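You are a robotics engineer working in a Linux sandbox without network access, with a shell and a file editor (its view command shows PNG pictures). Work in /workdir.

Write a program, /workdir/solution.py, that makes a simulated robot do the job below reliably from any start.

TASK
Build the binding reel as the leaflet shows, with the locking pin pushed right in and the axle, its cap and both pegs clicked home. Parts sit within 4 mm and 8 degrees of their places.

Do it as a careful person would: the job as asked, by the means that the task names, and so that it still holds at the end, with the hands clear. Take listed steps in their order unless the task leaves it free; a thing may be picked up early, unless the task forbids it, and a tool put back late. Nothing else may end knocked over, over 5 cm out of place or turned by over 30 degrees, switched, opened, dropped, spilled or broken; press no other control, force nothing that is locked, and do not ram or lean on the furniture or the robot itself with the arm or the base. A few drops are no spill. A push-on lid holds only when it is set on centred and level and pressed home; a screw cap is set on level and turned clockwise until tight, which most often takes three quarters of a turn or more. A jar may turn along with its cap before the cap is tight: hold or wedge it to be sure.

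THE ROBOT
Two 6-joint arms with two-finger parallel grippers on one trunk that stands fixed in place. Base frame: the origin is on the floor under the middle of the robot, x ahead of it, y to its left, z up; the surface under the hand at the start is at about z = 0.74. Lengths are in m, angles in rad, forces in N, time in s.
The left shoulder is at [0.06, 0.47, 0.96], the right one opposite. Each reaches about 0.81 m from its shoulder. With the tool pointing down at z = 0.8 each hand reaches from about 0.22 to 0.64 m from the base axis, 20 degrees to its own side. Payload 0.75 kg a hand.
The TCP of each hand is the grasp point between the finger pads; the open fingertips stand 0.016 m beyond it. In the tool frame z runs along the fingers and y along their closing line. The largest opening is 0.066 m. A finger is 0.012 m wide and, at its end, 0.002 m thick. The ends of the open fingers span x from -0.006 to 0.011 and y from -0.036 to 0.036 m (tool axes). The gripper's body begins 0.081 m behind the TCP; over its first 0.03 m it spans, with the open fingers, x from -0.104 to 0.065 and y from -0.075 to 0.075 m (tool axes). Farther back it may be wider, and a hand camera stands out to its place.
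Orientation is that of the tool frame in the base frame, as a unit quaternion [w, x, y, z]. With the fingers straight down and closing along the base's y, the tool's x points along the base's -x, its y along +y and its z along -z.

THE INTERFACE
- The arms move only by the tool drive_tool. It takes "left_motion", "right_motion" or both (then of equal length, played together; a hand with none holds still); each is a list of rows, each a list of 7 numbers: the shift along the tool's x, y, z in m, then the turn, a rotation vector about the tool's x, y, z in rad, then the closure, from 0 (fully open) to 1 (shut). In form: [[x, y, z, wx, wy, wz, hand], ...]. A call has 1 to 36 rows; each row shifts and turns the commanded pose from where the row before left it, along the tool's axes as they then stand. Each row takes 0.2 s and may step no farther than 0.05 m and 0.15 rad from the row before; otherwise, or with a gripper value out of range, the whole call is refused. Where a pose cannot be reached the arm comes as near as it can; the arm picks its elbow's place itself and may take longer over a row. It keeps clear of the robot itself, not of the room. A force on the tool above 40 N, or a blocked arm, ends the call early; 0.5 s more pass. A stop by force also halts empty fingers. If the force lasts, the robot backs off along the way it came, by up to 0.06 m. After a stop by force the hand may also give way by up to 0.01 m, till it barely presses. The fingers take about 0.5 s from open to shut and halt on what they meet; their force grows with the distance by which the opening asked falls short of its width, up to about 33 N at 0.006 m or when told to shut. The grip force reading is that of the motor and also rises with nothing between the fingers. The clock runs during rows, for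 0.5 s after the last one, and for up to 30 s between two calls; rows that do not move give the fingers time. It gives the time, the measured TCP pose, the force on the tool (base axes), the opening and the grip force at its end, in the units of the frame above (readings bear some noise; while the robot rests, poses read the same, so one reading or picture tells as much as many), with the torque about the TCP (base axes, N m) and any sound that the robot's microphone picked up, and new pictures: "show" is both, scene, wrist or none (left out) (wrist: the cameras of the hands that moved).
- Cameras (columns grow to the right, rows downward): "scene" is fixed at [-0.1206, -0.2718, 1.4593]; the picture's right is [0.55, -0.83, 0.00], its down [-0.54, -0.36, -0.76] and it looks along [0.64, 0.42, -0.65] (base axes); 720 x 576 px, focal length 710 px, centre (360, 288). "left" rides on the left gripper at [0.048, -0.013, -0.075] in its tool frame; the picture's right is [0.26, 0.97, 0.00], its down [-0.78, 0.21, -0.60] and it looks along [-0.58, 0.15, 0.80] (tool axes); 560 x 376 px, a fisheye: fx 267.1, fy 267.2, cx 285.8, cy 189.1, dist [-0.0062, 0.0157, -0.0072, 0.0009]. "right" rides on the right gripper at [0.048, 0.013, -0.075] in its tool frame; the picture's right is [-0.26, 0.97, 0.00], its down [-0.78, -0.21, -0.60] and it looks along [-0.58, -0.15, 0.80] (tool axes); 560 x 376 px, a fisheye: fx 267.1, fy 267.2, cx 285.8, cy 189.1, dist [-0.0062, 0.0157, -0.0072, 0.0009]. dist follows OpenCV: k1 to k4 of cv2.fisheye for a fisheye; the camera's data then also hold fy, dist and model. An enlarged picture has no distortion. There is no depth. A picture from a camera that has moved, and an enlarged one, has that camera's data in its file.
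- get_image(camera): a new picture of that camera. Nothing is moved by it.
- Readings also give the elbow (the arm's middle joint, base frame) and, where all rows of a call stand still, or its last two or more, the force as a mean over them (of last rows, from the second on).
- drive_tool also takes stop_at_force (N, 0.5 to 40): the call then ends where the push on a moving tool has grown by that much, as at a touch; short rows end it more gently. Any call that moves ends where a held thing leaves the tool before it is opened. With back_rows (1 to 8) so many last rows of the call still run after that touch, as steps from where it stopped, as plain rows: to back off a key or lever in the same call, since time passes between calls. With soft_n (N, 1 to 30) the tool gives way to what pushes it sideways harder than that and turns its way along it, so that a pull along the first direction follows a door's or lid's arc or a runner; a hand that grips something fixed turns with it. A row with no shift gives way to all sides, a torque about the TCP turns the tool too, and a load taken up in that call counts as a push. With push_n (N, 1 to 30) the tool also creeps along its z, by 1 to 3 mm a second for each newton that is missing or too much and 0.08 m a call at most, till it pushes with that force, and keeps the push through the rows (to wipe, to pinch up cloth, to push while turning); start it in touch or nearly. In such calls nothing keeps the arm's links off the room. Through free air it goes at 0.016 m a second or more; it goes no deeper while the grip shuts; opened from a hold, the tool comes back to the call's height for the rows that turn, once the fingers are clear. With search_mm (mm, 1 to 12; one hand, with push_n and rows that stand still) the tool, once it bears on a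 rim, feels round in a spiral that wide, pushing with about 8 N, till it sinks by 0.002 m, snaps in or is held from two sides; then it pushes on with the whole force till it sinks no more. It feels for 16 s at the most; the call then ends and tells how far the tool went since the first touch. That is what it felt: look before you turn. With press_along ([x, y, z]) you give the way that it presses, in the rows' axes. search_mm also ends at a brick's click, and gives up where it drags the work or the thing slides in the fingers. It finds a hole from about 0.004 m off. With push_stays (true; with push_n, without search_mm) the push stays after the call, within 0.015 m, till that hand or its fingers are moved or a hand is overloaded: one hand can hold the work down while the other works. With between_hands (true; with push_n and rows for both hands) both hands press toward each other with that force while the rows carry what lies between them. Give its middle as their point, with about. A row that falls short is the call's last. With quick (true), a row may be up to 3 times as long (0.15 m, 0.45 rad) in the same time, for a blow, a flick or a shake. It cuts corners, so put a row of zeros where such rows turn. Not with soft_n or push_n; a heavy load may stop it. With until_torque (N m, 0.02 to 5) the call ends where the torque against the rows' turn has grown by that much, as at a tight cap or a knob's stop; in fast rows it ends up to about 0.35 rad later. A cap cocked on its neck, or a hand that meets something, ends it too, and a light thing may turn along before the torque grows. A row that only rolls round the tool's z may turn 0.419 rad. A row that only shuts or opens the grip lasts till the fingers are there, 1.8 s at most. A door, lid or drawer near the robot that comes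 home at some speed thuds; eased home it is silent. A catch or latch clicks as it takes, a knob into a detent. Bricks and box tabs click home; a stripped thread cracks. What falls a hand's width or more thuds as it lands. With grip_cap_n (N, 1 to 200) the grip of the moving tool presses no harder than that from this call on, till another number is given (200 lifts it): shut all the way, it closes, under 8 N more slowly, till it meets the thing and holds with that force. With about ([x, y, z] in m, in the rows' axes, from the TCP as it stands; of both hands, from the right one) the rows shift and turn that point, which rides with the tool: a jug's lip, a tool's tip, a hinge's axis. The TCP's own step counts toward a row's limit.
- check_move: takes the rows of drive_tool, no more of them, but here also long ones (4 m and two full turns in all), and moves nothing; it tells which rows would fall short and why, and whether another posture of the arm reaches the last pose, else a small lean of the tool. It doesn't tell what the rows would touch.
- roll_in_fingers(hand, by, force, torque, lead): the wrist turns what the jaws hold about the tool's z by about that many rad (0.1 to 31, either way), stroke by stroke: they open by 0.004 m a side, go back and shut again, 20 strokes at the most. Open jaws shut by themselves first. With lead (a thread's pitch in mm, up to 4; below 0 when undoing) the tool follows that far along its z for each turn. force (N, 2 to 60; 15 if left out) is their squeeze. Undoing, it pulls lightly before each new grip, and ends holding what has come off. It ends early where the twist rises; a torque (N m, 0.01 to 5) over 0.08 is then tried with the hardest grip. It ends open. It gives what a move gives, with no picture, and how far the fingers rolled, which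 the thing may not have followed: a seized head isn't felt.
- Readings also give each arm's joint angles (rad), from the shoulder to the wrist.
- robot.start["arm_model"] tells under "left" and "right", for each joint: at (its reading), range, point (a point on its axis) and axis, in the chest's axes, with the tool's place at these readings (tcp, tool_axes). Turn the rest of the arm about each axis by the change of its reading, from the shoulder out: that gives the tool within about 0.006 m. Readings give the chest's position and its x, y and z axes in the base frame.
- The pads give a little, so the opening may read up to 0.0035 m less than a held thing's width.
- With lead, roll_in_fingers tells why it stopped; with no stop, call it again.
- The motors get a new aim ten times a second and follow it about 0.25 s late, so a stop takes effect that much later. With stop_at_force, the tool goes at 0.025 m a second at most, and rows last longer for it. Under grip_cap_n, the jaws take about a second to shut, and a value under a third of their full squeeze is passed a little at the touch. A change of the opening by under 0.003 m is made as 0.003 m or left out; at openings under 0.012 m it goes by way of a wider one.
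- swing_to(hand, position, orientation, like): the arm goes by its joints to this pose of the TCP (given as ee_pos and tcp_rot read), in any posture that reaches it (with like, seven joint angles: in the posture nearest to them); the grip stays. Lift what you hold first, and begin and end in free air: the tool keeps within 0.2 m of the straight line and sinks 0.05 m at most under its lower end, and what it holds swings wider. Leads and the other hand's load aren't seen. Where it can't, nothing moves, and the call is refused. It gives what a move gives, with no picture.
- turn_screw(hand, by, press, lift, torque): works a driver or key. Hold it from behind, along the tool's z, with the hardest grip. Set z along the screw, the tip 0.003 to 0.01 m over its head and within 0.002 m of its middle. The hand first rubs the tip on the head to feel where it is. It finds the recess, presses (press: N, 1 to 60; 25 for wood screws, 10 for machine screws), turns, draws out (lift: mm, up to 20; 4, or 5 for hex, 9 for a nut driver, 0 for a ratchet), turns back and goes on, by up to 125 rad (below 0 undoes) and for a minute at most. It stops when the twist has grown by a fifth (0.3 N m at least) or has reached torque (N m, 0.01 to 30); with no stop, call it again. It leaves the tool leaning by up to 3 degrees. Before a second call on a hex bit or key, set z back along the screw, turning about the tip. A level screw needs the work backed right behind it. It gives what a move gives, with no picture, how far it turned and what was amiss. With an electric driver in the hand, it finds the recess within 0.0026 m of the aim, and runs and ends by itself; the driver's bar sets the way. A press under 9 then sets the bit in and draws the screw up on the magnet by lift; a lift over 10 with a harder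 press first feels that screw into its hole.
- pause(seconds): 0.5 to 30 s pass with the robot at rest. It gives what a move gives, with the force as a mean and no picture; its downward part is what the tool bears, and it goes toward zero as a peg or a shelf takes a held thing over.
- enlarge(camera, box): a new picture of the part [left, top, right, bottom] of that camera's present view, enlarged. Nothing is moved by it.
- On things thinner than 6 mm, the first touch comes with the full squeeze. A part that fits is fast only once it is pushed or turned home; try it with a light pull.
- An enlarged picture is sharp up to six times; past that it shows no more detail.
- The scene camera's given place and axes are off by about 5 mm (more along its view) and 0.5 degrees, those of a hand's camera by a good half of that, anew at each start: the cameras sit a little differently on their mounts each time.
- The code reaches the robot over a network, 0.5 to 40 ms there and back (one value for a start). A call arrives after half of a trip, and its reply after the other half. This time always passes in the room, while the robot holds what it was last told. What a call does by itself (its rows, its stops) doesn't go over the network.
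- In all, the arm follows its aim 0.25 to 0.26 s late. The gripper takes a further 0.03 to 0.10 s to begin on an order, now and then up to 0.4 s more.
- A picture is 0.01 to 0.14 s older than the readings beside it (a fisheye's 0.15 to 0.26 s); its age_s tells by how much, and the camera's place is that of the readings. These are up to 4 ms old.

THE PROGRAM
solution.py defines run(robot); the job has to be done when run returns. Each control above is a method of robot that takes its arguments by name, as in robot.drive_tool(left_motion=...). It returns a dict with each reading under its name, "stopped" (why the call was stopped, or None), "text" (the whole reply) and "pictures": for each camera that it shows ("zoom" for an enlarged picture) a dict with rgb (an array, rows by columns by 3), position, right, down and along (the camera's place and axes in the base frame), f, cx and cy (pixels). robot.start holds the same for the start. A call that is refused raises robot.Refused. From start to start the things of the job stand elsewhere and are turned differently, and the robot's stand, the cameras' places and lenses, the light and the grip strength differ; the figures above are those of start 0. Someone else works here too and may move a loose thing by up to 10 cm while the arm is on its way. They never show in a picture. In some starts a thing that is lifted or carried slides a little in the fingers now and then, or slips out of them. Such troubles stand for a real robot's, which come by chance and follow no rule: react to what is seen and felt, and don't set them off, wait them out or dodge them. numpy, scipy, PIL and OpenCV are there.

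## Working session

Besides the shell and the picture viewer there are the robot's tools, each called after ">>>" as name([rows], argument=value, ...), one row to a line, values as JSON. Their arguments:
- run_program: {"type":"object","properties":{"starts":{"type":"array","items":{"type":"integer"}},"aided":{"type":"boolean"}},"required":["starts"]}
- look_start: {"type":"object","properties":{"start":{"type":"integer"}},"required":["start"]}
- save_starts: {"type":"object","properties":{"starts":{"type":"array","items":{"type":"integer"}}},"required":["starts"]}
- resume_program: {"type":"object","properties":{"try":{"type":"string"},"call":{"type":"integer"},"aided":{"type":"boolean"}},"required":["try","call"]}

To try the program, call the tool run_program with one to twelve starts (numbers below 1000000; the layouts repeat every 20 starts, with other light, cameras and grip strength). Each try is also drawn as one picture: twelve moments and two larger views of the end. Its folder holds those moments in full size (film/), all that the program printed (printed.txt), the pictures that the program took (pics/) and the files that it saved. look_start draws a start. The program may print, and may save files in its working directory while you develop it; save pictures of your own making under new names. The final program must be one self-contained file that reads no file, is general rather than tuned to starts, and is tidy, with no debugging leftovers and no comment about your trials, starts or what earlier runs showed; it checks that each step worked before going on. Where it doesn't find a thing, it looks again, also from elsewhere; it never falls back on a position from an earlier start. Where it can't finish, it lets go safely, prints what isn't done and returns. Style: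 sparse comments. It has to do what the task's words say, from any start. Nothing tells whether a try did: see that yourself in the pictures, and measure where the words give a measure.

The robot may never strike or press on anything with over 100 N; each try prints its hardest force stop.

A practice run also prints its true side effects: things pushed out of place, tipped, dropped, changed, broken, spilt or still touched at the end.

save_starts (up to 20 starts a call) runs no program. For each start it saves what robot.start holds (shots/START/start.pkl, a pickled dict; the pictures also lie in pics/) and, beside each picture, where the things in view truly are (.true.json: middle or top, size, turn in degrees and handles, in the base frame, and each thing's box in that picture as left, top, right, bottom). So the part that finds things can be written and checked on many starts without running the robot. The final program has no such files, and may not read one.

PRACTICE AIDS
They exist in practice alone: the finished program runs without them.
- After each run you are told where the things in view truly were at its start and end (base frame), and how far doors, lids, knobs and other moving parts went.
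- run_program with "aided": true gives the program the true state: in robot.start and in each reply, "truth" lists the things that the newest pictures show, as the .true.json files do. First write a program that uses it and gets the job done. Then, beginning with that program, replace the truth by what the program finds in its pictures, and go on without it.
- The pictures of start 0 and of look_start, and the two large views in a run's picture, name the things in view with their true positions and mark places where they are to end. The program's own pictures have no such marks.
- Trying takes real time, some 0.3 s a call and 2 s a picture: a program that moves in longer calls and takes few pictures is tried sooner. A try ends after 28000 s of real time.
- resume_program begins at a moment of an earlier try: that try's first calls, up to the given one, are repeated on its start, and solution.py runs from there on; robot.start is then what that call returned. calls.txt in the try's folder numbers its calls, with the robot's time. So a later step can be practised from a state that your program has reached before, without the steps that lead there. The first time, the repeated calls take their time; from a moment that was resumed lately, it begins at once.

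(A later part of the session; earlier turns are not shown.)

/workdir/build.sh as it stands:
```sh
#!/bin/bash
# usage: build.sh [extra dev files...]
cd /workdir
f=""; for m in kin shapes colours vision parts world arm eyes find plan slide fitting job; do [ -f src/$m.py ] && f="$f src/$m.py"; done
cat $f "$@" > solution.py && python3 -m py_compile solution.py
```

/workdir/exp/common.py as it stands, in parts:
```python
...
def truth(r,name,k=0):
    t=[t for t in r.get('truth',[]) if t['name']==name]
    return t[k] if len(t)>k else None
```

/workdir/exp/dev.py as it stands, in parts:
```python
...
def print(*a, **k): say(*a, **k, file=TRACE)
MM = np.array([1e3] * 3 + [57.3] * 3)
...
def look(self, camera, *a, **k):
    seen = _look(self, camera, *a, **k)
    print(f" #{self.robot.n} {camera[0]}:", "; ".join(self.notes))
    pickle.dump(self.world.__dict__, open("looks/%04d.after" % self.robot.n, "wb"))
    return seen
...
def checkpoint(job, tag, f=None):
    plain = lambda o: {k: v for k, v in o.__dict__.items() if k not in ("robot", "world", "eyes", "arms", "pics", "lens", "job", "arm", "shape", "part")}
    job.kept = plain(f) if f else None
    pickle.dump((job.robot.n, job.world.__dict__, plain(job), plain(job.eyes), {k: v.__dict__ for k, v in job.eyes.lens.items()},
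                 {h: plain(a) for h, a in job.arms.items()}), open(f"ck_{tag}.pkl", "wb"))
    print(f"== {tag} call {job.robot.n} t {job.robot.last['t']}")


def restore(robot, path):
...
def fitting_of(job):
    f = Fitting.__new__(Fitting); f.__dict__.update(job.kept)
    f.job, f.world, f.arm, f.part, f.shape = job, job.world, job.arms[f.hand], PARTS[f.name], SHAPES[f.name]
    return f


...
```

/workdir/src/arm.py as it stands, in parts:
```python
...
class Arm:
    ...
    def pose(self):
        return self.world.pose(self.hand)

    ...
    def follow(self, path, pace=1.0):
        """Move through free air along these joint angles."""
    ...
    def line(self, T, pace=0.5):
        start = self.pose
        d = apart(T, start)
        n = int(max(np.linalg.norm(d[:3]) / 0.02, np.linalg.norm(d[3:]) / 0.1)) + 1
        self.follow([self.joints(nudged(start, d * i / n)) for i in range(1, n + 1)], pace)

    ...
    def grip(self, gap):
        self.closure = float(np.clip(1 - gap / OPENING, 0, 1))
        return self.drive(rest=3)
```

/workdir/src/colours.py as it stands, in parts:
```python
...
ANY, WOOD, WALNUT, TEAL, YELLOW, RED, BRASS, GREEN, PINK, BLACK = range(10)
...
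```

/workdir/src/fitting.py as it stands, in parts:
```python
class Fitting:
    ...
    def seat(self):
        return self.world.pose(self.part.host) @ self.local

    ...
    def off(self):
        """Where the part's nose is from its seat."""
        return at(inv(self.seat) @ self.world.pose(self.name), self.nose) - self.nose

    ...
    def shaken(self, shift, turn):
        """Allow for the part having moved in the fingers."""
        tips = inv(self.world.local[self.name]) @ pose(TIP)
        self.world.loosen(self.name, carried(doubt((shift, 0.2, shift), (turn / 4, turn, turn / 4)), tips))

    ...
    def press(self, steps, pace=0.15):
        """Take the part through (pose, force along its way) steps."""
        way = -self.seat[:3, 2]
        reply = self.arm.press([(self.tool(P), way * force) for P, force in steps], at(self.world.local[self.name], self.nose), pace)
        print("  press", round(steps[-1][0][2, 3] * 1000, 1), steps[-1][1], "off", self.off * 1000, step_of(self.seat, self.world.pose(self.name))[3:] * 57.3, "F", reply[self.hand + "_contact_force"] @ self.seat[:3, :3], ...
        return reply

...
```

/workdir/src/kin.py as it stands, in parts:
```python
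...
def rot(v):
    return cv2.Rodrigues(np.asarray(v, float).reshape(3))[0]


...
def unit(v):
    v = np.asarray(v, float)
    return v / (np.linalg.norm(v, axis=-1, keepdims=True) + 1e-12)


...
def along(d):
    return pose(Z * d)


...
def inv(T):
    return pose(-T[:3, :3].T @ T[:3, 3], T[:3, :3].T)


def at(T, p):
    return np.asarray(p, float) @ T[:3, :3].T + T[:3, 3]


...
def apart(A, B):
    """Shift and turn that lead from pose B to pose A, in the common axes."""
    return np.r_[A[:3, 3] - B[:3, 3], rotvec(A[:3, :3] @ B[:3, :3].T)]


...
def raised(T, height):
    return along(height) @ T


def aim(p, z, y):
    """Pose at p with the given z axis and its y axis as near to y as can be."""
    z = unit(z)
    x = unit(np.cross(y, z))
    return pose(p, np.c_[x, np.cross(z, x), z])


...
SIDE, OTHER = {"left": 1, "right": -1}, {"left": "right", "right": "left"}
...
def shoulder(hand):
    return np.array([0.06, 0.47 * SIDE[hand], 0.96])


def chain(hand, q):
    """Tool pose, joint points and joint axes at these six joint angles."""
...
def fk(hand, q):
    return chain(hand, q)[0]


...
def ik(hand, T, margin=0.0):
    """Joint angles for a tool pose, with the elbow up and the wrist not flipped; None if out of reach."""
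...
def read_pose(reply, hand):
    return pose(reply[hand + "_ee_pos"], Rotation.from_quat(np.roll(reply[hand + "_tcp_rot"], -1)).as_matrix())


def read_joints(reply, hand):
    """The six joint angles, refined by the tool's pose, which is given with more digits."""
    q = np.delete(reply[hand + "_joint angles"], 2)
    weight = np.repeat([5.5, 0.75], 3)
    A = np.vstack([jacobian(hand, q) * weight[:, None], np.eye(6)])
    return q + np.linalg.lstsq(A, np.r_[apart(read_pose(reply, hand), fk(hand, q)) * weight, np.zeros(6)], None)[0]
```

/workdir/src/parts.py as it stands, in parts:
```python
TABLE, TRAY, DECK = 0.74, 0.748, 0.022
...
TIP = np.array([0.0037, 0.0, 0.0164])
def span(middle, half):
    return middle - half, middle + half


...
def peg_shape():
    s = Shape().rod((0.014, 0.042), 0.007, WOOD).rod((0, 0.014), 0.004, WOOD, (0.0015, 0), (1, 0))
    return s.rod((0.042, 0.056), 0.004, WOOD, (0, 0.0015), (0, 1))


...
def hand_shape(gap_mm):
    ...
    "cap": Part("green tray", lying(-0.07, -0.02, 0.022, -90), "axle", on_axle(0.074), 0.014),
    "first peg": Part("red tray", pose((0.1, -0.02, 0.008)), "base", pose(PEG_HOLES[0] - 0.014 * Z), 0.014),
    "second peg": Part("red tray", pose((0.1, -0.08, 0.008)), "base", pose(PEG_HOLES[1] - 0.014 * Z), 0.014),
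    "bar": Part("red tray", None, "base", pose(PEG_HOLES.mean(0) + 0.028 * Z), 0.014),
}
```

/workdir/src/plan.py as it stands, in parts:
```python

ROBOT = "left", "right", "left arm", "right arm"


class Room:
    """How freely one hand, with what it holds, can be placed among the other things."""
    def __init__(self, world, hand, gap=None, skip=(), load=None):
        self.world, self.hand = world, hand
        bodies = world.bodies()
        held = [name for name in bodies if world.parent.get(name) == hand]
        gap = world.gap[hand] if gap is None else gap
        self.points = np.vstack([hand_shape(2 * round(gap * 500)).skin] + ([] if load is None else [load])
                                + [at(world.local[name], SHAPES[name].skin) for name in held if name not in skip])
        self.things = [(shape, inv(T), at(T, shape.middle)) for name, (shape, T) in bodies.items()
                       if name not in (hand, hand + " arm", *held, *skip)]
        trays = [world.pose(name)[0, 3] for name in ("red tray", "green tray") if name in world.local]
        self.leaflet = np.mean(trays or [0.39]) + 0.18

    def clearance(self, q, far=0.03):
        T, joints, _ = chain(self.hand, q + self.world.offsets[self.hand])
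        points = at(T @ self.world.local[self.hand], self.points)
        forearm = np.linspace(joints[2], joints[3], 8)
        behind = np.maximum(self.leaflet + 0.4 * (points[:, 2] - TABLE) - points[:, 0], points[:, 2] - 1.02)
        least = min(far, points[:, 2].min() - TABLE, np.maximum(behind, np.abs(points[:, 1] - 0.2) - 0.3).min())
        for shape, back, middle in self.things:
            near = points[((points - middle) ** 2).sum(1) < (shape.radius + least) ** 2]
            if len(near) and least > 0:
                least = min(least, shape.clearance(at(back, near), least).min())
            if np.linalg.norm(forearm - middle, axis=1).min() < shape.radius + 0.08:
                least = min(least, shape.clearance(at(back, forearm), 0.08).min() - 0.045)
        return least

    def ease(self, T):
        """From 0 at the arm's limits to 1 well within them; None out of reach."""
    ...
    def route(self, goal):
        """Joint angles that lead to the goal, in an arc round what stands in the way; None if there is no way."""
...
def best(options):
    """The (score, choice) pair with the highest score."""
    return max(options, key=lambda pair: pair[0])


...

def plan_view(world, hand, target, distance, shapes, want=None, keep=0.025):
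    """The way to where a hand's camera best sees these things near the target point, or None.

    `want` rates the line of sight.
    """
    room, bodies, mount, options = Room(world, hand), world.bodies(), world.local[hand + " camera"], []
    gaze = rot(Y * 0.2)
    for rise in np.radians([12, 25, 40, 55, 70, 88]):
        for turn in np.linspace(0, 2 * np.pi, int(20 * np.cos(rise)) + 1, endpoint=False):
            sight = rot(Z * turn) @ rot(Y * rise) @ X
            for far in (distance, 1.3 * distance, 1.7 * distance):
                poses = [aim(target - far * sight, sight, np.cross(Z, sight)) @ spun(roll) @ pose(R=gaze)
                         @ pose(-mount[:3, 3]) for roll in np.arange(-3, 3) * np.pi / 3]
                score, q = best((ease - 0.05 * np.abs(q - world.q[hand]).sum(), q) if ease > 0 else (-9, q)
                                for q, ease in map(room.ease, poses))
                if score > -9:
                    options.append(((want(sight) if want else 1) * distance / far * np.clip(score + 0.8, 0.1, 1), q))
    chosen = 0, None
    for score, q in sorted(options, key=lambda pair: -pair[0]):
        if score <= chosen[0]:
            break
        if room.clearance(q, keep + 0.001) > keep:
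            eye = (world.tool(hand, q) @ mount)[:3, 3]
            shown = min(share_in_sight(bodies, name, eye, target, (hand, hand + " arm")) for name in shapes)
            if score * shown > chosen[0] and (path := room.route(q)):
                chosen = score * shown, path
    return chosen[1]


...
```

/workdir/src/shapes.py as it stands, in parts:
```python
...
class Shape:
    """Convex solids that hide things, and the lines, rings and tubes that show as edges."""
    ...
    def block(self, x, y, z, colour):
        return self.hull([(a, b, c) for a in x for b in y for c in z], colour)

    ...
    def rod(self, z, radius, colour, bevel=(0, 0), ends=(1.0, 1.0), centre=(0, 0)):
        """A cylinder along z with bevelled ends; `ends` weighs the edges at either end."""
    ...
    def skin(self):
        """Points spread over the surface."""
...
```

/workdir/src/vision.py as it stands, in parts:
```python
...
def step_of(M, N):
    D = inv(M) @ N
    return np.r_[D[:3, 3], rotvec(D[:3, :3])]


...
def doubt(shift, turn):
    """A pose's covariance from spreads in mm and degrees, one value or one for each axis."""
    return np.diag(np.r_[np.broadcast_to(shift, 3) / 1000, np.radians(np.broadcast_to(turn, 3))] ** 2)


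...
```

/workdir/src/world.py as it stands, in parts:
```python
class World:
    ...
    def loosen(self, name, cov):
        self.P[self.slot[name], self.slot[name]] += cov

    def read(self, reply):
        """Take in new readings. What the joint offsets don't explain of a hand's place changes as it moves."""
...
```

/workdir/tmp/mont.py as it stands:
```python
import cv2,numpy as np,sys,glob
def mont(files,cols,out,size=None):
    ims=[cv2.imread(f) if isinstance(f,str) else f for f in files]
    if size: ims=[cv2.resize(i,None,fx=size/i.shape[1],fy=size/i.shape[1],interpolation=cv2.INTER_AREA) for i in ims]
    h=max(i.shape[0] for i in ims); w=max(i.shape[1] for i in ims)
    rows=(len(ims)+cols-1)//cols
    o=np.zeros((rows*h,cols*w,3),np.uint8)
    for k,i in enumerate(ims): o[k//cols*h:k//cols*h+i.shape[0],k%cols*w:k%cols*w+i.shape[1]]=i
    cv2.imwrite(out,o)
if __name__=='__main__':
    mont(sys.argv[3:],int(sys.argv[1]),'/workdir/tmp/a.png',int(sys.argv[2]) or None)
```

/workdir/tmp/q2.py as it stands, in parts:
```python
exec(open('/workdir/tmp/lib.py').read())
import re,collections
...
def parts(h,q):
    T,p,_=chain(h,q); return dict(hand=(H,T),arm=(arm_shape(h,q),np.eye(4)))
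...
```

View /workdir/tmp/a.png

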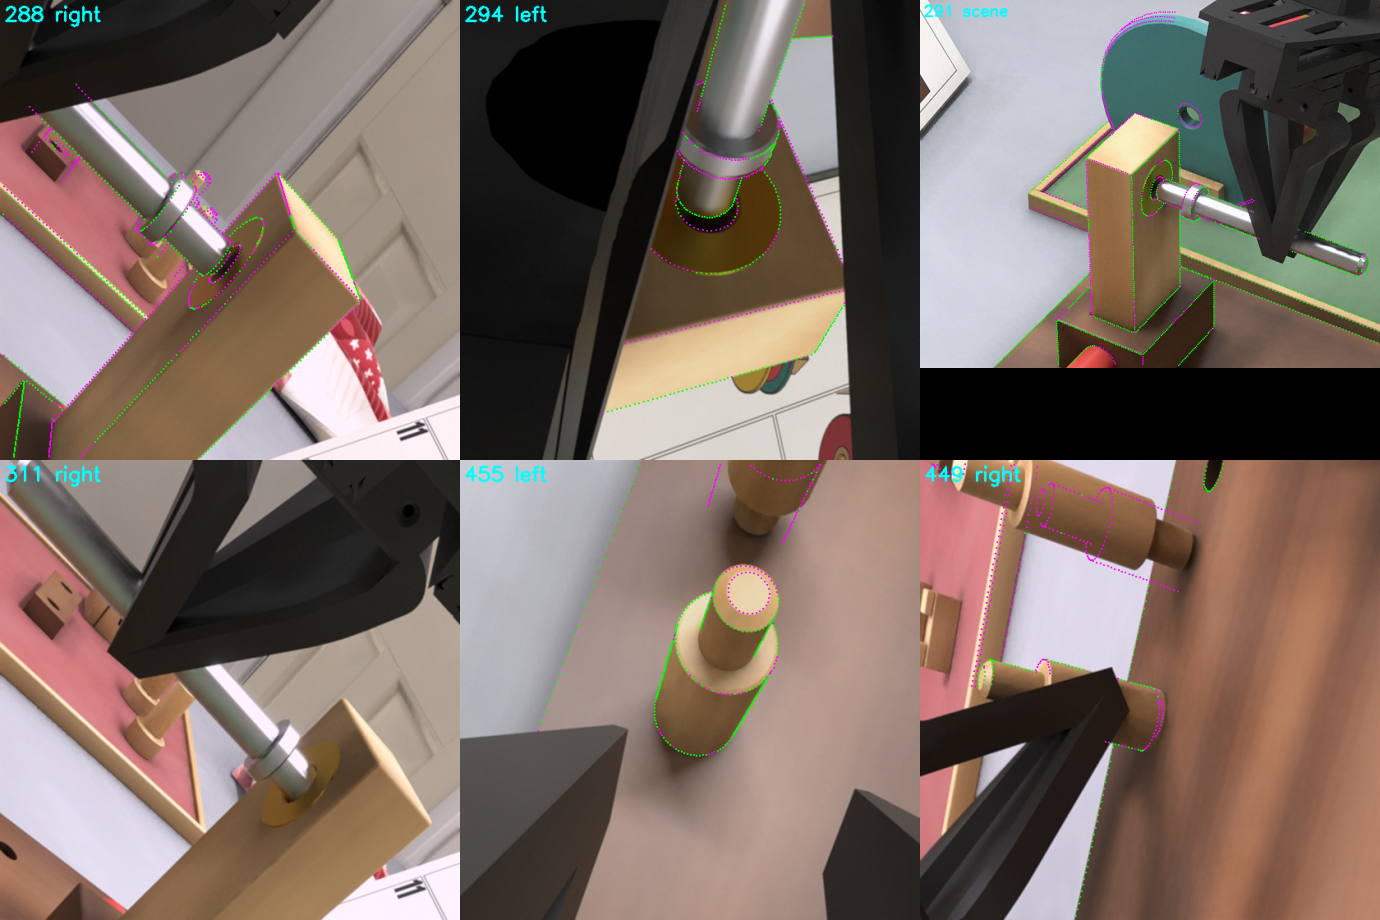

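```bash
cd /workdir && python3 - <<'E'
s=open('src/plan.py').read()
s=s.replace('''def plan_view(''','''def plan_hold_down(world, hand, target):
    """The pose of shut fingertips on the deck that keeps clear of the work and has it in view: (score, pose)."""
    room, B, options = Room(world, hand, 0, skip=["base"]), world.pose("base"), []
    for x, y in ((0.1, 0.055), (0.1, 0), (0.1, -0.055), (0.05, 0.055), (0.05, -0.055), (0, 0.055), (0, -0.055)):
        for lean in (0, 0.3, 0.55):
            for turn in np.linspace(0, 2 * np.pi, 8 if lean else 1, endpoint=False):
                for roll in np.arange(8) * np.pi / 4:
                    T = B @ aim((x, y, DECK), rot(Z * turn) @ rot(X * lean) @ -Z, rot(Z * roll) @ X) @ pose(-TIP)
                    if room.ease(T)[1] > 0:
                        sight = unit(at(inv(T @ world.local[hand + " camera"]), target))[2]
                        q = room.ease(T)[0]
                        free = min(Room.clearance(room, q, 0.05, TIP[2] - 0.03) / 0.05, 1)
                        options.append((room.ease(T)[1] ** 0.3 * free * np.cos(lean) * (2 + min(sight, 0.8)), T))
    return best(options)


def plan_view(''')
s=s.replace('''    def clearance(self, q, far=0.03):
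        T, joints, _ = chain(self.hand, q + self.world.offsets[self.hand])
        points = at(T @ self.world.local[self.hand], self.points)''','''    def clearance(self, q, far=0.03, behind=np.inf):
        T, joints, _ = chain(self.hand, q + self.world.offsets[self.hand])
        points = at(T @ self.world.local[self.hand], self.points[self.points[:, 2] < behind])''')
s=s.replace('''        behind = np.maximum(self.leaflet + 0.4 * (points[:, 2] - TABLE) - points[:, 0], points[:, 2] - 1.02)
        least = min(far, points[:, 2].min() - TABLE, np.maximum(behind,''','''        before = np.maximum(self.leaflet + 0.4 * (points[:, 2] - TABLE) - points[:, 0], points[:, 2] - 1.02)
        least = min(far, points[:, 2].min() - TABLE, np.maximum(before,''')
open('src/plan.py','w').write(s)
s=open('src/parts.py').read()
s=s.replace("rod((0.014, 0.042), 0.007, WOOD).rod((0, 0.014), 0.004","rod((0.012, 0.042), 0.007, WOOD).rod((0, 0.012), 0.004")
s=s.replace("- 0.014 * Z), 0.014)","- 0.012 * Z), 0.012)").replace("PEG_HOLES.mean(0) + 0.028 * Z","PEG_HOLES.mean(0) + 0.03 * Z")
open('src/parts.py','w').write(s)
s=open('src/job.py').read()
s+='''
    def hold_down(self, hand, target):
        """Press the base on the table with shut fingertips, so that it stands a push from the side."""
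        arm = self.arms[hand]
        score, T = plan_hold_down(self.world, hand, target)
        print("hold down", score, at(inv(self.world.pose("base")) @ T, TIP), T[:3, 2])
        arm.grip(0)
        arm.follow(Room(self.world, hand).route(arm.joints(raised(T, 0.035))))
        arm.line(raised(T, 0.003), 0.3)
        r = arm.press([(raised(T, -0.002), -Z * force) for force in (3, 10, 18)], TIP)
        print("  holding", r[hand + "_contact_force"], apart(arm.pose, T) * MM)
'''
open('src/job.py','w').write(s)
E
cat > exp/g5.py <<'E'


def run(robot):
    job = restore(robot, "025_start29/ck_offered_axl.pkl"); w = job.world
    f = fitting_of(job)
    f.press([(along(.016), 0), (along(.014), .5)])
    f.shaken(1, 2); f.look(["right", "scene"]); print(f.off * 1000, step_of(f.seat, w.pose(f.name))[3:] * 57.3)
    job.hold_down("right", f.seat[:3, 3])
    checkpoint(job, "held", f)
    for F in (2, 4, 6, 8, 10, 12, 14, 16, 19, 22):
        r = f.press([(along(f.off[2] - .002), F)])
        if F % 4 == 0 or F > 16:
            f.shaken(2, 3); w.loosen("base", doubt((1, 1, 0), (0, 0, .3))); f.look(["scene", "left"]); print(f.off * 1000, step_of(f.seat, w.pose(f.name))[3:] * 57.3, job.robot.truth["axle"]["centre"], job.robot.truth["axle"]["tilt"], job.robot.truth["base"]["centre"])
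        if "heard" in r["text"]: break
    f.look(["right", "scene"]); print(job.robot.truth["axle"], job.robot.truth["post"])
    checkpoint(job, "clicked", f)
E
./build.sh exp/dev.py exp/g5.py
```

```text
(no output)
```

>>> resume_program(try="025_start29", call=294, aided=true)

```text
start 29: the program crashed; ended at 400 s after 11 calls; force stops 0; side effects: br axle is still touched; picture: runs/026_start29/film.png
truly, at the start (base frame, m): reel base middle [0.434, 0.262, 0.766], turned -86.0 degrees; reel post middle [0.529, 0.66, 0.808], turned -96.0 degrees; locking pin middle [0.382, 0.665, 0.757], turned -90.0 degrees; spacer middle [0.372, 0.011, 0.761], turned -164.0 degrees; plain disc middle [0.517, 0.038, 0.803], turned -167.0 degrees; binding roll middle [0.516, -0.029, 0.786], turned -164.0 degrees; crank disc middle [0.515, -0.11, 0.803], turned 89.0 degrees; guide bar middle [0.474, 0.588, 0.754], turned -99.0 degrees; reel axle middle [0.399, 0.562, 0.765], turned -91.0 degrees; axle cap middle [0.37, -0.071, 0.762], turned 92.0 degrees; guide peg middle [0.544, 0.57, 0.776], turned -90.0 degrees; guide peg middle [0.544, 0.51, 0.776], turned -90.0 degrees; green parts tray middle [0.441, -0.042, 0.755], turned -91.0 degrees; red parts tray middle [0.444, 0.59, 0.754], turned -90.0 degrees; binding reel leaflet middle [0.748, 0.219, 0.873], turned -81.0 degrees
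truly, at the end (base frame, m): reel base middle [0.391, 0.189, 0.766], turned 180.0 degrees; reel post middle [0.472, 0.166, 0.822], turned 176.0 degrees; locking pin middle [0.471, 0.175, 0.778], turned 180.0 degrees; spacer middle [0.372, 0.011, 0.761], turned -164.0 degrees; plain disc middle [0.517, 0.038, 0.803], turned -167.0 degrees; binding roll middle [0.516, -0.029, 0.786], turned -164.0 degrees; crank disc middle [0.515, -0.11, 0.803], turned 89.0 degrees; guide bar middle [0.473, 0.588, 0.754], turned -99.0 degrees; reel axle middle [0.409, 0.166, 0.861], turned 91.0 degrees; axle cap middle [0.37, -0.071, 0.762], turned 92.0 degrees; guide peg middle [0.543, 0.57, 0.776], turned -90.0 degrees; guide peg middle [0.543, 0.51, 0.776], turned -90.0 degrees; green parts tray middle [0.441, -0.042, 0.755], turned -91.0 degrees; binding reel leaflet middle [0.753, 0.22, 0.873], turned -82.0 degrees; red parts tray middle [0.443, 0.59, 0.754], turned -90.0 degrees
Traceback (most recent call last):
  File "solution.py", line 1593, in run
    job.hold_down("right", f.seat[:3, 3])
    ~~~~~~~~~~~~~^^^^^^^^^^^^^^^^^^^^^^^^
  File "solution.py", line 1454, in hold_down
    arm.line(raised(T, 0.003), 0.3)
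    ~~~~~~~~^^^^^^^^^^^^^^^^^^^^^^^
  File "solution.py", line 793, in line
    self.follow([self.joints(nudged(start, d * i / n)) for i in range(1, n + 1)], pace)
    ~~~~~~~~~~~^^^^^^^^^^^^^^^^^^^^^^^^^^^^^^^^^^^^^^^^^^^^^^^^^^^^^^^^^^^^^^^^^^^^^^^^
  File "solution.py", line 782, in follow
    reply = self.drive(np.add(path, lags), 1, pace)
  File "solution.py", line 772, in drive
    raise Trouble(f"the {self.hand} arm fell short")
<run_path>.Trouble: the right arm fell short
```

```bash
cd /workdir; cut -c1-300 runs/026_start29/trace.txt | head -70; cat runs/026_start29/printed.txt | tail
```

```text
  press 14.0 0.5 off [ 1.29  0.18 13.94] [ 0.03 -0.06 -0.18] F [ 2.96 -2.83  3.72] 0.009
 #298 r: base 0.93/357 0.3mm 0.2d; post 0.75/454 1.1mm 1.1d; axle 0.70/216 0.9mm 0.8d
 #301 s: base 0.95/540 0.3mm 0.0d; post 0.73/397 1.0mm 1.0d; axle 0.77/265 0.6mm 0.3d
[ 1.1   0.24 14.53] [ 0.11  0.08 -0.06]
hold down 0.7628114960923588 [0.1  0.06 0.02] [ 0.37  0.37 -0.85]
   #305 drive_tool ["right hand out of reach, approached as far as the arm can: row 3 (row 3: the arm would meet the robot's body; short by 0.013 m and 0.0 rad)"] 
    arm.line(raised(T, 0.003), 0.3)
    ~~~~~~~~^^^^^^^^^^^^^^^^^^^^^^^
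  File "solution.py", line 793, in line
    self.follow([self.joints(nudged(start, d * i / n)) for i in range(1, n + 1)], pace)
    ~~~~~~~~~~~^^^^^^^^^^^^^^^^^^^^^^^^^^^^^^^^^^^^^^^^^^^^^^^^^^^^^^^^^^^^^^^^^^^^^^^^
  File "solution.py", line 782, in follow
    reply = self.drive(np.add(path, lags), 1, pace)
  File "solution.py", line 772, in drive
    raise Trouble(f"the {self.hand} arm fell short")
<run_path>.Trouble: the right arm fell short
```

```bash
cd /workdir && cat > exp/g2.py <<'E'


def run(robot):
    rng = np.random.default_rng(1); out = []
    T0 = {h: read_pose(robot.start, h) for h in SIDE}
    def sample(h):
        while True:
            p = rng.uniform((.2, -.1, .76), (.36, .5, .9)) * (1, 1, 1) if h == "left" else rng.uniform((.2, -.4, .76), (.36, .3, .9))
            z = unit(rng.normal(size=3) * .6 + (0.4, 0, -.6))
            q = ik(h, aim(p, z, rng.normal(size=3)), .005)
            if q is not None and z[2] < 0: return q
    def rows(h, qs):
        Ts = [T0[h]] + [fk(h, q) for q in qs]
        return [[*map(float, step_of(a, b)), 0.] for a, b in zip(Ts, Ts[1:])]
    q0 = {h: read_joints(robot.start, h) for h in SIDE}
    rest = {h: ik(h, aim((0.3, 0.47 * SIDE[h] - 0.05, 1.04), -Z, Y)) for h in SIDE}
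    for i in range(110):
        b, a = ("left", "right") if i % 2 else ("right", "left")
        qb = sample(b); far = qb.copy(); far[1] -= .5
        A = list(np.linspace(q0[a], rest[a], 4)[1:]) + [rest[a]] * 33
        B = list(np.linspace(q0[b], far, 11)[1:]) + list(np.linspace(far, qb, 27)[1:])
        try: r = robot.check_move(**{a + "_motion": rows(a, A), b + "_motion": rows(b, B)})
        except robot.Refused as e: print("refused", e); continue
        out.append((b, B, r["text"]))
    pickle.dump(out, open("guard.pkl", "wb"))
E
./build.sh exp/dev.py exp/g2.py
```

```text
(no output)
```

>>> run_program(starts=[29], aided=true)

```text
start 29: the program ran to its end; ended at 7 s after 110 calls; force stops 0; side effects: none; picture: runs/027_start29/film.png
truly, at the start (base frame, m): reel base middle [0.434, 0.262, 0.766], turned -86.0 degrees; reel post middle [0.529, 0.66, 0.808], turned -96.0 degrees; locking pin middle [0.382, 0.665, 0.757], turned -90.0 degrees; spacer middle [0.372, 0.011, 0.761], turned -164.0 degrees; plain disc middle [0.517, 0.038, 0.803], turned -167.0 degrees; binding roll middle [0.516, -0.029, 0.786], turned -164.0 degrees; crank disc middle [0.515, -0.11, 0.803], turned 89.0 degrees; guide bar middle [0.474, 0.588, 0.754], turned -99.0 degrees; reel axle middle [0.399, 0.562, 0.765], turned -91.0 degrees; axle cap middle [0.37, -0.071, 0.762], turned 92.0 degrees; guide peg middle [0.544, 0.57, 0.776], turned -90.0 degrees; guide peg middle [0.544, 0.51, 0.776], turned -90.0 degrees; green parts tray middle [0.441, -0.042, 0.755], turned -91.0 degrees; red parts tray middle [0.444, 0.59, 0.754], turned -90.0 degrees; binding reel leaflet middle [0.748, 0.219, 0.873], turned -81.0 degrees
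truly, at the end (base frame, m): reel base middle [0.434, 0.262, 0.766], turned -86.0 degrees; reel post middle [0.529, 0.66, 0.808], turned -96.0 degrees; locking pin middle [0.382, 0.665, 0.757], turned -90.0 degrees; spacer middle [0.372, 0.011, 0.761], turned -164.0 degrees; plain disc middle [0.517, 0.038, 0.803], turned -167.0 degrees; binding roll middle [0.516, -0.029, 0.786], turned -164.0 degrees; crank disc middle [0.515, -0.11, 0.803], turned 89.0 degrees; guide bar middle [0.474, 0.588, 0.754], turned -99.0 degrees; reel axle middle [0.399, 0.562, 0.765], turned -91.0 degrees; axle cap middle [0.37, -0.071, 0.762], turned 92.0 degrees; guide peg middle [0.544, 0.57, 0.776], turned -90.0 degrees; guide peg middle [0.544, 0.51, 0.776], turned -90.0 degrees; green parts tray middle [0.441, -0.042, 0.755], turned -91.0 degrees; red parts tray middle [0.444, 0.59, 0.754], turned -90.0 degrees; binding reel leaflet middle [0.748, 0.219, 0.873], turned -81.0 degrees
```

```bash
cd /workdir && cat > tmp/q3.py <<'E'
exec(open('/workdir/tmp/lib.py').read())
import re,collections
D=pickle.load(open('/workdir/runs/027_start29/guard.pkl','rb'))
print(collections.Counter(re.sub(r'[-\d.]+','#',d[2][d[2].find('('):])[:60] for d in D).most_common(8))
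np.set_printoptions(precision=3)
H=hand_shape(66); free=[]
for h,B,t in D:
    m=re.search(r'row (\d+): the arm would meet the robot',t)
    k=int(m.group(1))-1 if m else 35
    T,p,_=chain(h,B[k]); P=at(T,H.corners)
    if m: print(h,k,'tcp',T[:3,3],'wrist',p[3],'elbow',p[2],'minx',P[P[:,0].argmin()],'q',B[k].round(1))
    elif 'every' in t: free.append([*T[:3,3],*p[3],*P[P[:,0].argmin()],h=='left'])
free=np.array(free); print(free[np.argsort(free[:,3])][:25])
E
python3 tmp/q3.py | cut -c1-200 | head -70; python3 -c "
import pickle;s=pickle.load(open('/workdir/shots/0/start.pkl','rb'));print(s.keys())"
```

```text
[('h', 79), ("(row #: the arm would meet the robot's body; short by # m an", 31)]
left 31 tcp [0.32  0.283 0.841] wrist [0.124 0.302 0.876] elbow [0.138 0.265 1.174] minx [0.09  0.296 0.835] q [ 1.2  0.6  2.7 -2.   1.5 -2.1]
right 34 tcp [0.258 0.052 0.824] wrist [0.121 0.054 0.969] elbow [ 0.091 -0.207  1.113] minx [0.071 0.041 0.957] q [ 1.5  0.9  1.2 -0.8  1.2  0.8]
right 30 tcp [ 0.33  -0.208  0.802] wrist [ 0.159 -0.152  0.888] elbow [ 0.127 -0.256  1.168] minx [ 0.114 -0.175  0.872] q [ 1.3  0.6  2.1 -1.4  1.2 -0.5]
right 29 tcp [ 0.253 -0.287  0.794] wrist [ 0.229 -0.11   0.882] elbow [ 0.164 -0.247  1.141] minx [ 0.157 -0.199  0.839] q [ 1.1  0.7  1.9 -0.5  1.6 -0.6]
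left 35 tcp [ 0.31  -0.006  0.814] wrist [0.161 0.116 0.866] elbow [0.127 0.233 1.141] minx [0.112 0.107 0.846] q [ 1.3  0.7  2.  -2.4  1.  -0.2]
left 35 tcp [0.332 0.348 0.778] wrist [0.205 0.496 0.818] elbow [0.333 0.52  1.088] minx [0.15  0.382 0.804] q [-0.2  0.9  2.6  2.1  1.6  1.4]
left 34 tcp [0.216 0.184 0.855] wrist [0.131 0.016 0.921] elbow [0.099 0.223 1.136] minx [0.078 0.014 0.925] q [ 1.4  0.8  1.6 -0.6  1.9  2. ]
left 10 tcp [0.222 0.294 0.871] wrist [0.05  0.282 0.972] elbow [0.056 0.385 1.254] minx [0.007 0.265 0.946] q [ 1.6  0.1  2.7 -1.3  1.1 -0.9]
right 34 tcp [0.229 0.179 0.815] wrist [0.167 0.081 0.978] elbow [ 0.113 -0.195  1.082] minx [0.078 0.154 0.922] q [ 1.4  1.   1.  -0.4  0.7 -0.9]
right 33 tcp [ 0.265 -0.228  0.777] wrist [ 0.239 -0.135  0.951] elbow [ 0.154 -0.294  1.192] minx [ 0.131 -0.156  0.886] q [ 1.1  0.5  2.  -0.4  1.1 -1.5]
right 19 tcp [ 0.203 -0.296  0.877] wrist [ 0.034 -0.233  0.965] elbow [ 0.047 -0.35   1.241] minx [-0.009 -0.264  0.962] q [ 1.7  0.2  2.5 -1.   1.3 -0.8]
left 35 tcp [0.33 0.03 0.83] wrist [0.154 0.046 0.923] elbow [0.112 0.236 1.15 ] minx [0.115 0.072 0.899] q [ 1.4  0.7  1.7 -1.4  1.  -0.6]
left 28 tcp [0.314 0.403 0.81 ] wrist [0.184 0.546 0.861] elbow [0.269 0.598 1.144] minx [0.134 0.532 0.872] q [-0.5  0.7  2.7  1.8  1.4 -1. ]
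right 33 tcp [0.276 0.087 0.83 ] wrist [ 0.149 -0.02   0.941] elbow [ 0.107 -0.233  1.148] minx [ 0.097 -0.015  0.931] q [ 1.4  0.7  1.6 -1.7  0.6 -2.5]
right 29 tcp [0.202 0.063 0.853] wrist [ 0.062 -0.012  0.974] elbow [ 0.061 -0.243  1.165] minx [0.019 0.018 0.985] q [ 1.6  0.6  1.6 -1.3  0.8 -2.1]
left 19 tcp [0.201 0.149 0.872] wrist [0.015 0.145 0.945] elbow [0.035 0.291 1.207] minx [-0.022  0.119  0.917] q [ 1.7  0.4  2.2 -1.3  1.3 -2.3]
left 32 tcp [0.222 0.116 0.842] wrist [0.099 0.197 0.976] elbow [0.078 0.343 1.238] minx [0.052 0.215 0.96 ] q [ 1.4  0.2  2.4 -1.7  0.6  1.9]
left 33 tcp [0.217 0.229 0.815] wrist [0.243 0.108 0.971] elbow [0.15  0.291 1.191] minx [0.145 0.18  0.892] q [ 1.1  0.5  1.9 -0.2  1.4  2.3]
right 31 tcp [ 0.248 -0.119  0.794] wrist [ 0.207 -0.121  0.989] elbow [ 0.128 -0.308  1.21 ] minx [ 0.144 -0.119  0.884] q [ 1.2  0.4  2.  -0.3  0.7  0.3]
right 29 tcp [ 0.274 -0.083  0.828] wrist [ 0.134 -0.038  0.963] elbow [ 0.098 -0.251  1.171] minx [ 0.089 -0.016  0.946] q [ 1.4  0.6  1.7 -0.9  1.2  0. ]
right 31 tcp [0.227 0.128 0.807] wrist [0.093 0.056 0.936] elbow [ 0.077 -0.197  1.097] minx [0.045 0.079 0.938] q [ 1.5  0.9  1.2 -1.1  0.8  2.1]
right 33 tcp [0.239 0.06  0.859] wrist [0.05  0.087 0.915] elbow [ 0.055 -0.179  1.054] minx [0.012 0.09  0.878] q [ 1.6  1.1  1.  -1.2  1.6  1.3]
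left 32 tcp [0.215 0.115 0.838] wrist [0.153 0.053 1.018] elbow [0.101 0.286 1.201] minx [0.104 0.107 0.92 ] q [ 1.4  0.5  1.8 -0.4  1.2  0.1]
right 33 tcp [ 0.317 -0.187  0.839] wrist [ 0.167 -0.057  0.856] elbow [ 0.127 -0.212  1.11 ] minx [ 0.117 -0.073  0.844] q [ 1.3  0.9  1.7 -1.1  1.7 -2.5]
right 31 tcp [0.255 0.028 0.851] wrist [ 0.123 -0.095  0.937] elbow [ 0.095 -0.264  1.183] minx [ 0.073 -0.078  0.944] q [ 1.4  0.6  2.  -2.1  0.7 -1.5]
left 31 tcp [ 0.209 -0.046  0.837] wrist [0.203 0.065 1.003] elbow [0.126 0.283 1.193] minx [0.129 0.039 0.909] q [ 1.2  0.5  1.8  0.5  0.3 -0.7]
right 35 tcp [ 0.22  -0.396  0.871] wrist [ 0.112 -0.345  1.031] elbow [ 0.038 -0.524  1.26 ] minx [ 0.043 -0.376  0.929] q [ 1.2 -0.4  2.8 -0.8  0.9 -1.2]
left 34 tcp [0.282 0.09  0.855] wrist [0.086 0.126 0.871] elbow [0.078 0.232 1.152] minx [0.052 0.097 0.842] q [ 1.5  0.7  2.1 -1.8  1.4  1.3]
right 32 tcp [ 0.24  -0.39   0.822] wrist [ 0.171 -0.285  0.977] elbow [ 0.108 -0.39   1.251] minx [ 0.123 -0.297  0.997] q [ 1.   0.1  2.6 -0.8  0.9  0.3]
right 32 tcp [ 0.303 -0.362  0.781] wrist [ 0.25  -0.257  0.942] elbow [ 0.17  -0.346  1.217] minx [ 0.153 -0.313  0.882] q [ 0.8  0.4  2.4 -0.8  0.9 -1.6]
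right 27 tcp [ 0.245 -0.164  0.834] wrist [ 0.119 -0.1    0.975] elbow [ 0.089 -0.29   1.205] minx [ 0.068 -0.095  0.963] q [ 1.4  0.4  2.  -0.8  1.2 -1.9]
[[ 0.211 -0.046  0.877  0.058 -0.037  1.005  0.011 -0.055  0.989  1.   ]
 [ 0.207 -0.238  0.838  0.096 -0.177  0.993  0.043 -0.178  0.987  0.   ]
 [ 0.279  0.063  0.842  0.114 -0.006  0.93   0.069  0.022  0.926  0.   ]
 [ 0.231 -0.343  0.88   0.116 -0.341  1.043  0.065 -0.356  1.038  0.   ]
 [ 0.201 -0.042  0.862  0.121  0.047  1.022  0.074  0.071  1.016  0.   ]
 [ 0.253  0.248  0.9    0.122  0.155  1.019  0.077  0.18   1.031  1.   ]
 [ 0.274  0.111  0.865  0.132  0.174  0.991  0.09   0.143  0.999  1.   ]
 [ 0.245 -0.239  0.864  0.137 -0.32   1.012  0.084 -0.311  1.013  0.   ]
 [ 0.253  0.181  0.899  0.146  0.254  1.051  0.094  0.258  1.045  1.   ]
 [ 0.29  -0.177  0.898  0.149 -0.162  1.039  0.102 -0.186  1.03   0.   ]
 [ 0.251 -0.385  0.876  0.164 -0.267  1.012  0.083 -0.323  0.932  0.   ]
 [ 0.279 -0.034  0.827  0.172  0.077  0.954  0.119  0.075  0.951  0.   ]
 [ 0.321  0.249  0.836  0.174  0.16   0.937  0.131  0.188  0.95   1.   ]
 [ 0.308 -0.087  0.851  0.18  -0.018  0.987  0.126 -0.082  0.892  0.   ]
 [ 0.313 -0.018  0.825  0.181  0.001  0.974  0.139 -0.031  0.975  0.   ]
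 [ 0.284 -0.005  0.79   0.183 -0.002  0.962  0.133 -0.02   0.962  0.   ]
 [ 0.267  0.299  0.824  0.185  0.205  0.98   0.132  0.207  0.986  1.   ]
 [ 0.233  0.187  0.889  0.19   0.336  1.015  0.09   0.265  0.98   1.   ]
 [ 0.304  0.121  0.839  0.191 -0.035  0.889  0.138 -0.033  0.881  1.   ]
 [ 0.282  0.056  0.815  0.193 -0.062  0.948  0.143 -0.078  0.939  1.   ]
 [ 0.23   0.305  0.84   0.197  0.335  1.034  0.093  0.304  0.967  1.   ]
 [ 0.33  -0.304  0.825  0.198 -0.202  0.935  0.148 -0.219  0.937  0.   ]
 [ 0.326 -0.362  0.792  0.198 -0.232  0.874  0.146 -0.239  0.865  0.   ]
 [ 0.244 -0.288  0.896  0.209 -0.427  1.035  0.154 -0.34   0.971  0.   ]
 [ 0.315  0.401  0.799  0.213  0.281  0.922  0.16   0.282  0.92   1.   ]]
dict_keys(['stopped', 'text', 't', 'left_ee_pos', 'left_tcp_rot', 'left_contact_force', 'left_moment', 'left_finger_gap', 'left_grip_force', 'left_joint angles', 'left_elbow', 'right_ee_pos', 'right_tcp_rot', 'right_contact_force', 'right_moment', 'right_finger_gap', 'right_grip_force', 'right_joint angles', 'right_elbow', 'chest position', 'chest axes', 'pictures', 'arm_model'])
```

```bash
cd /workdir && cat > tmp/q3.py <<'E'
exec(open('/workdir/tmp/lib.py').read())
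import re,collections
D=pickle.load(open('/workdir/runs/027_start29/guard.pkl','rb'))
H=hand_shape(66); S=[]
for h,B,t in D:
    m=re.search(r'row (\d+): the arm would meet the robot',t)
    k=int(m.group(1))-1 if m else 35
    S.append((at(fk(h,B[k]),H.skin),bool(m)))
    if m: S.append((at(fk(h,B[k-2]),H.skin),False))
y=np.array([s[1] for s in S]); res=[]
for x in np.arange(.16,.27,.005):
  for z in np.arange(.82,.96,.005):
    c=np.array([np.maximum(P[:,0]-x,P[:,2]-z).min() for P,_ in S])
    res.append((((c<0)!=y).sum(),round(x,3),round(z,3),round(c[y].max(),4),round(c[~y].min(),4)))
print(sorted(res)[:8])
E
python3 tmp/q3.py | cut -c1-900
```

```text
[(np.int64(19), np.float64(0.185), np.float64(0.82), np.float64(0.0426), np.float64(-0.0351)), (np.int64(19), np.float64(0.19), np.float64(0.82), np.float64(0.0388), np.float64(-0.0401)), (np.int64(20), np.float64(0.16), np.float64(0.83), np.float64(0.0403), np.float64(-0.0131)), (np.int64(21), np.float64(0.18), np.float64(0.82), np.float64(0.0426), np.float64(-0.0301)), (np.int64(22), np.float64(0.165), np.float64(0.83), np.float64(0.0403), np.float64(-0.0172)), (np.int64(22), np.float64(0.175), np.float64(0.82), np.float64(0.0451), np.float64(-0.0251)), (np.int64(22), np.float64(0.175), np.float64(0.83), np.float64(0.0381), np.float64(-0.0251)), (np.int64(22), np.float64(0.185), np.float64(0.825), np.float64(0.0376), np.float64(-0.0351))]
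```

```bash
cd /workdir && cat > tmp/q3.py <<'E'
exec(open('/workdir/tmp/lib.py').read())
import re,collections
from scipy.spatial import cKDTree
D=pickle.load(open('/workdir/runs/027_start29/guard.pkl','rb'))
H=hand_shape(66); F=[];Bk=[]
def pts(h,q): return np.vstack([at(fk(h,q),H.skin[::3])])
for h,B,t in D:
    m=re.search(r'row (\d+): the arm would meet the robot',t)
    k=int(m.group(1))-1 if m else 36
    F+=[pts(h,q) for q in B[8:k:1]]
    if m: Bk.append((h,B[k],pts(h,B[k])))
F=np.vstack(F); F=F[(F[:,0]<.3)&(F[:,2]<1.05)]; tr=cKDTree(F)
im=np.full((700,1400,3),255,np.uint8)
def put(P,c,r):
    for p in P:
        cv2.circle(im,(int(600-p[1]*900),int(330-p[0]*900)),r,c,-1); cv2.circle(im,(int(600-p[1]*900),int(690-(p[2]-.72)*900)),r,c,-1); cv2.circle(im,(int(1120+p[0]*900),int(690-(p[2]-.72)*900)),r,c,-1)
put(F[::25],(200,200,200),1)
for h,q,P in Bk:
    d=tr.query(P)[0]; put(P[d>.7*d.max()],(0,0,255) if d.max()>.012 else (255,0,0),2); print(h[0],P[d.argmax()].round(3),round(d.max(),3),end=' | ')
cv2.imwrite('/workdir/tmp/a.png',im)
E
rm -f tmp/a.png; python3 tmp/q3.py | cut -c1-1800
```

```text
l [0.34 0.26 0.86] 0.038 | r [0.2  0.06 0.8 ] 0.008 | r [ 0.36 -0.18  0.8 ] 0.059 | r [ 0.32 -0.2   0.84] 0.026 | l [0.34 0.01 0.81] 0.046 | l [0.36 0.34 0.81] 0.058 | l [0.15 0.08 0.82] 0.008 | l [0.15 0.21 0.89] 0.005 | r [0.23 0.16 0.78] 0.013 | r [ 0.33 -0.18  0.84] 0.029 | r [ 0.04 -0.19  0.99] 0.005 | l [ 0.35 -0.    0.84] 0.051 | l [0.34 0.4  0.83] 0.046 | r [0.17 0.04 0.82] 0.008 | r [0.09 0.07 0.86] 0.01 | l [0.09 0.09 0.86] 0.007 | l [0.18 0.09 0.83] 0.008 | l [0.31 0.16 0.89] 0.015 | r [ 0.31 -0.12  0.89] 0.013 | r [ 0.31 -0.08  0.84] 0.016 | r [0.17 0.15 0.83] 0.012 | r [0.15 0.11 0.81] 0.011 | l [0.16 0.08 1.06] 0.009 | r [ 0.35 -0.18  0.86] 0.046 | r [ 0.16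 -0.03  0.81] 0.009 | l [ 0.17 -0.05  0.82] 0.01 | r [ 0.12 -0.37  1.07] 0.027 | l [0.14 0.   0.84] 0.009 | r [ 0.22 -0.29  0.85] 0.005 | r [ 0.35 -0.29  0.84] 0.051 | r [ 0.17 -0.09  0.84] 0.008 | 
```

View /workdir/tmp/a.png

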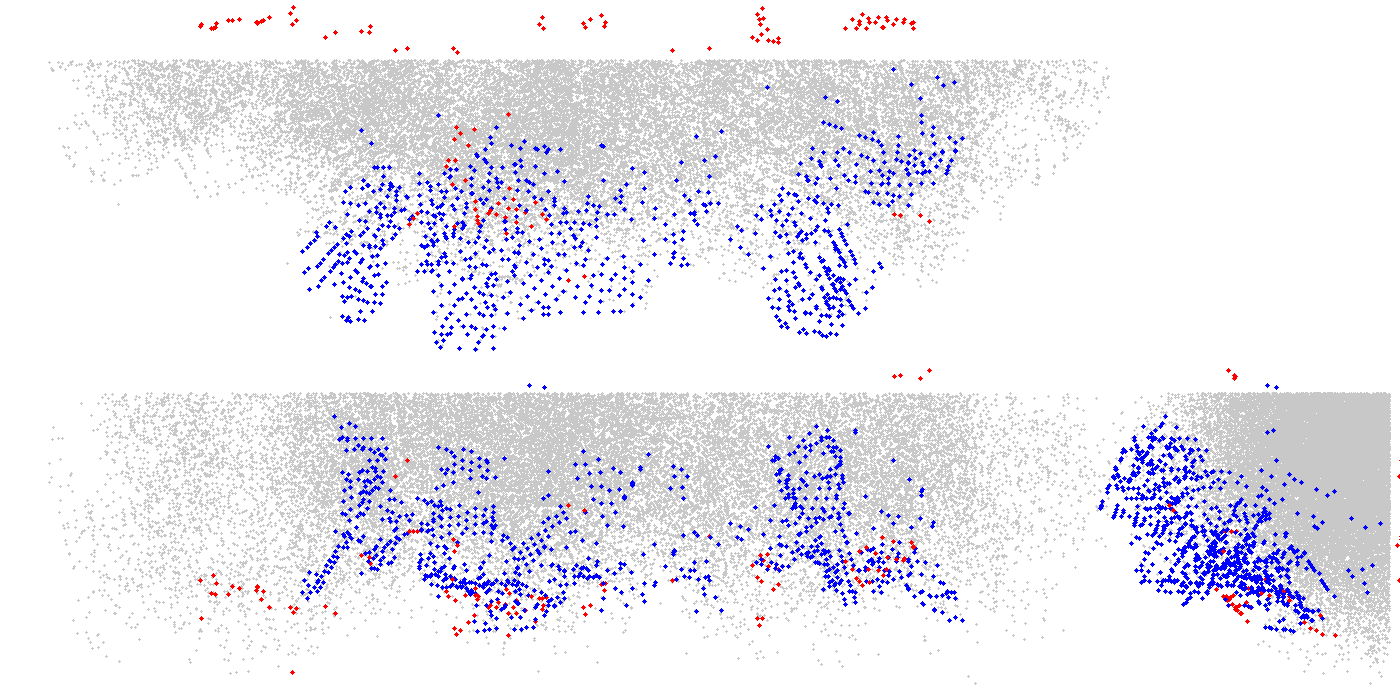

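```bash
cd /workdir && cat > tmp/q3.py <<'E'
exec(open('/workdir/tmp/lib.py').read())
import re,collections
D=pickle.load(open('/workdir/runs/027_start29/guard.pkl','rb'))
H=hand_shape(66); S=[]
for h,B,t in D:
    m=re.search(r'row (\d+): the arm would meet the robot',t)
    k=int(m.group(1))-1 if m else 35
    S.append((at(fk(h,B[k]),H.skin),bool(m),h,B[k]))
    if m: S.append((at(fk(h,B[k-1]),H.skin),False,h,B[k-1]))
y=np.array([s[1] for s in S]); res=[]
box={(x,z):np.array([np.maximum(s[0][:,0]-x,s[0][:,2]-z).min() for s in S]) for x in np.arange(.12,.3,.01) for z in np.arange(.76,.9,.01)}
col={(r,z):np.array([np.maximum(np.hypot(s[0][:,0]-.06,abs(s[0][:,1])-.47)-r,s[0][:,2]-z).min() for s in S]) for r in np.arange(.06,.24,.01) for z in np.arange(.84,1.1,.02)}
for a,A in box.items():
  for b,Bc in col.items():
    c=np.minimum(A,Bc); res.append((round(float(np.maximum(np.where(y,c,-c),0).sum()),3),*map(float,np.round(a+b,2))))
res.sort(); print(res[:6])
_,x,z,r,zz=res[0]
for s in S:
    P=s[0]; a=np.maximum(P[:,0]-x,P[:,2]-z).min(); b=np.maximum(np.hypot(P[:,0]-.06,abs(P[:,1])-.47)-r,P[:,2]-zz).min()
    if s[1]: print(s[2][0],int(a*1000),int(b*1000),s[3].round(1)[[2,3,4,5]] if min(a,b)>.012 else '',end=' | ')
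E
python3 tmp/q3.py | cut -c1-1800
```

```text
[(0.166, 0.15, 0.83, 0.08, 0.88), (0.166, 0.15, 0.83, 0.08, 0.9), (0.166, 0.15, 0.83, 0.08, 0.92), (0.166, 0.15, 0.83, 0.09, 0.88), (0.167, 0.15, 0.83, 0.1, 0.88), (0.168, 0.15, 0.83, 0.08, 0.94)]
l -3 47  | r -4 246  | r -2 182  | r 7 148  | l 2 243  | l 0 18  | l -3 208  | l -12 30  | r 7 179  | r -4 182  | r -17 49  | l -3 312  | l 2 16  | r 0 310  | r 0 290  | l -3 127  | l 2 144  | l 16 172 [ 1.9 -0.2  1.4  2.3] | r 22 242 [ 2.  -0.3  0.7  0.3] | r 3 280  | r -20 227  | r -16 221  | l 10 249  | r -6 199  | r -5 256  | l 10 300  | r 40 0  | l 1 226  | r 6 42  | r 13 85 [ 2.4 -0.8  0.9 -1.6] | r 2 166  | 
```

```bash
cd /workdir && python3 - <<'E'
s=open('src/plan.py').read()
s=s.replace('''ROBOT = "left", "right", "left arm", "right arm"
''','''ROBOT = "left", "right", "left arm", "right arm"
STAND = [Shape().block((0, 0.165), span(y, 0.15), (0.7, 0.845), BLACK) for y in (-0.6, -0.3, 0, 0.3, 0.6)] \\
    + [Shape().rod((0.8, 0.98), 0.1, BLACK, centre=shoulder(hand)[:2]) for hand in SIDE]
''')
s=s.replace('''                       if name not in (hand, hand + " arm", *held, *skip)]
''','''                       if name not in (hand, hand + " arm", *held, *skip)]
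        self.things += [(shape, np.eye(4), shape.middle) for shape in STAND]
''')
open('src/plan.py','w').write(s)
E
./build.sh exp/dev.py exp/g5.py
```

```text
(no output)
```

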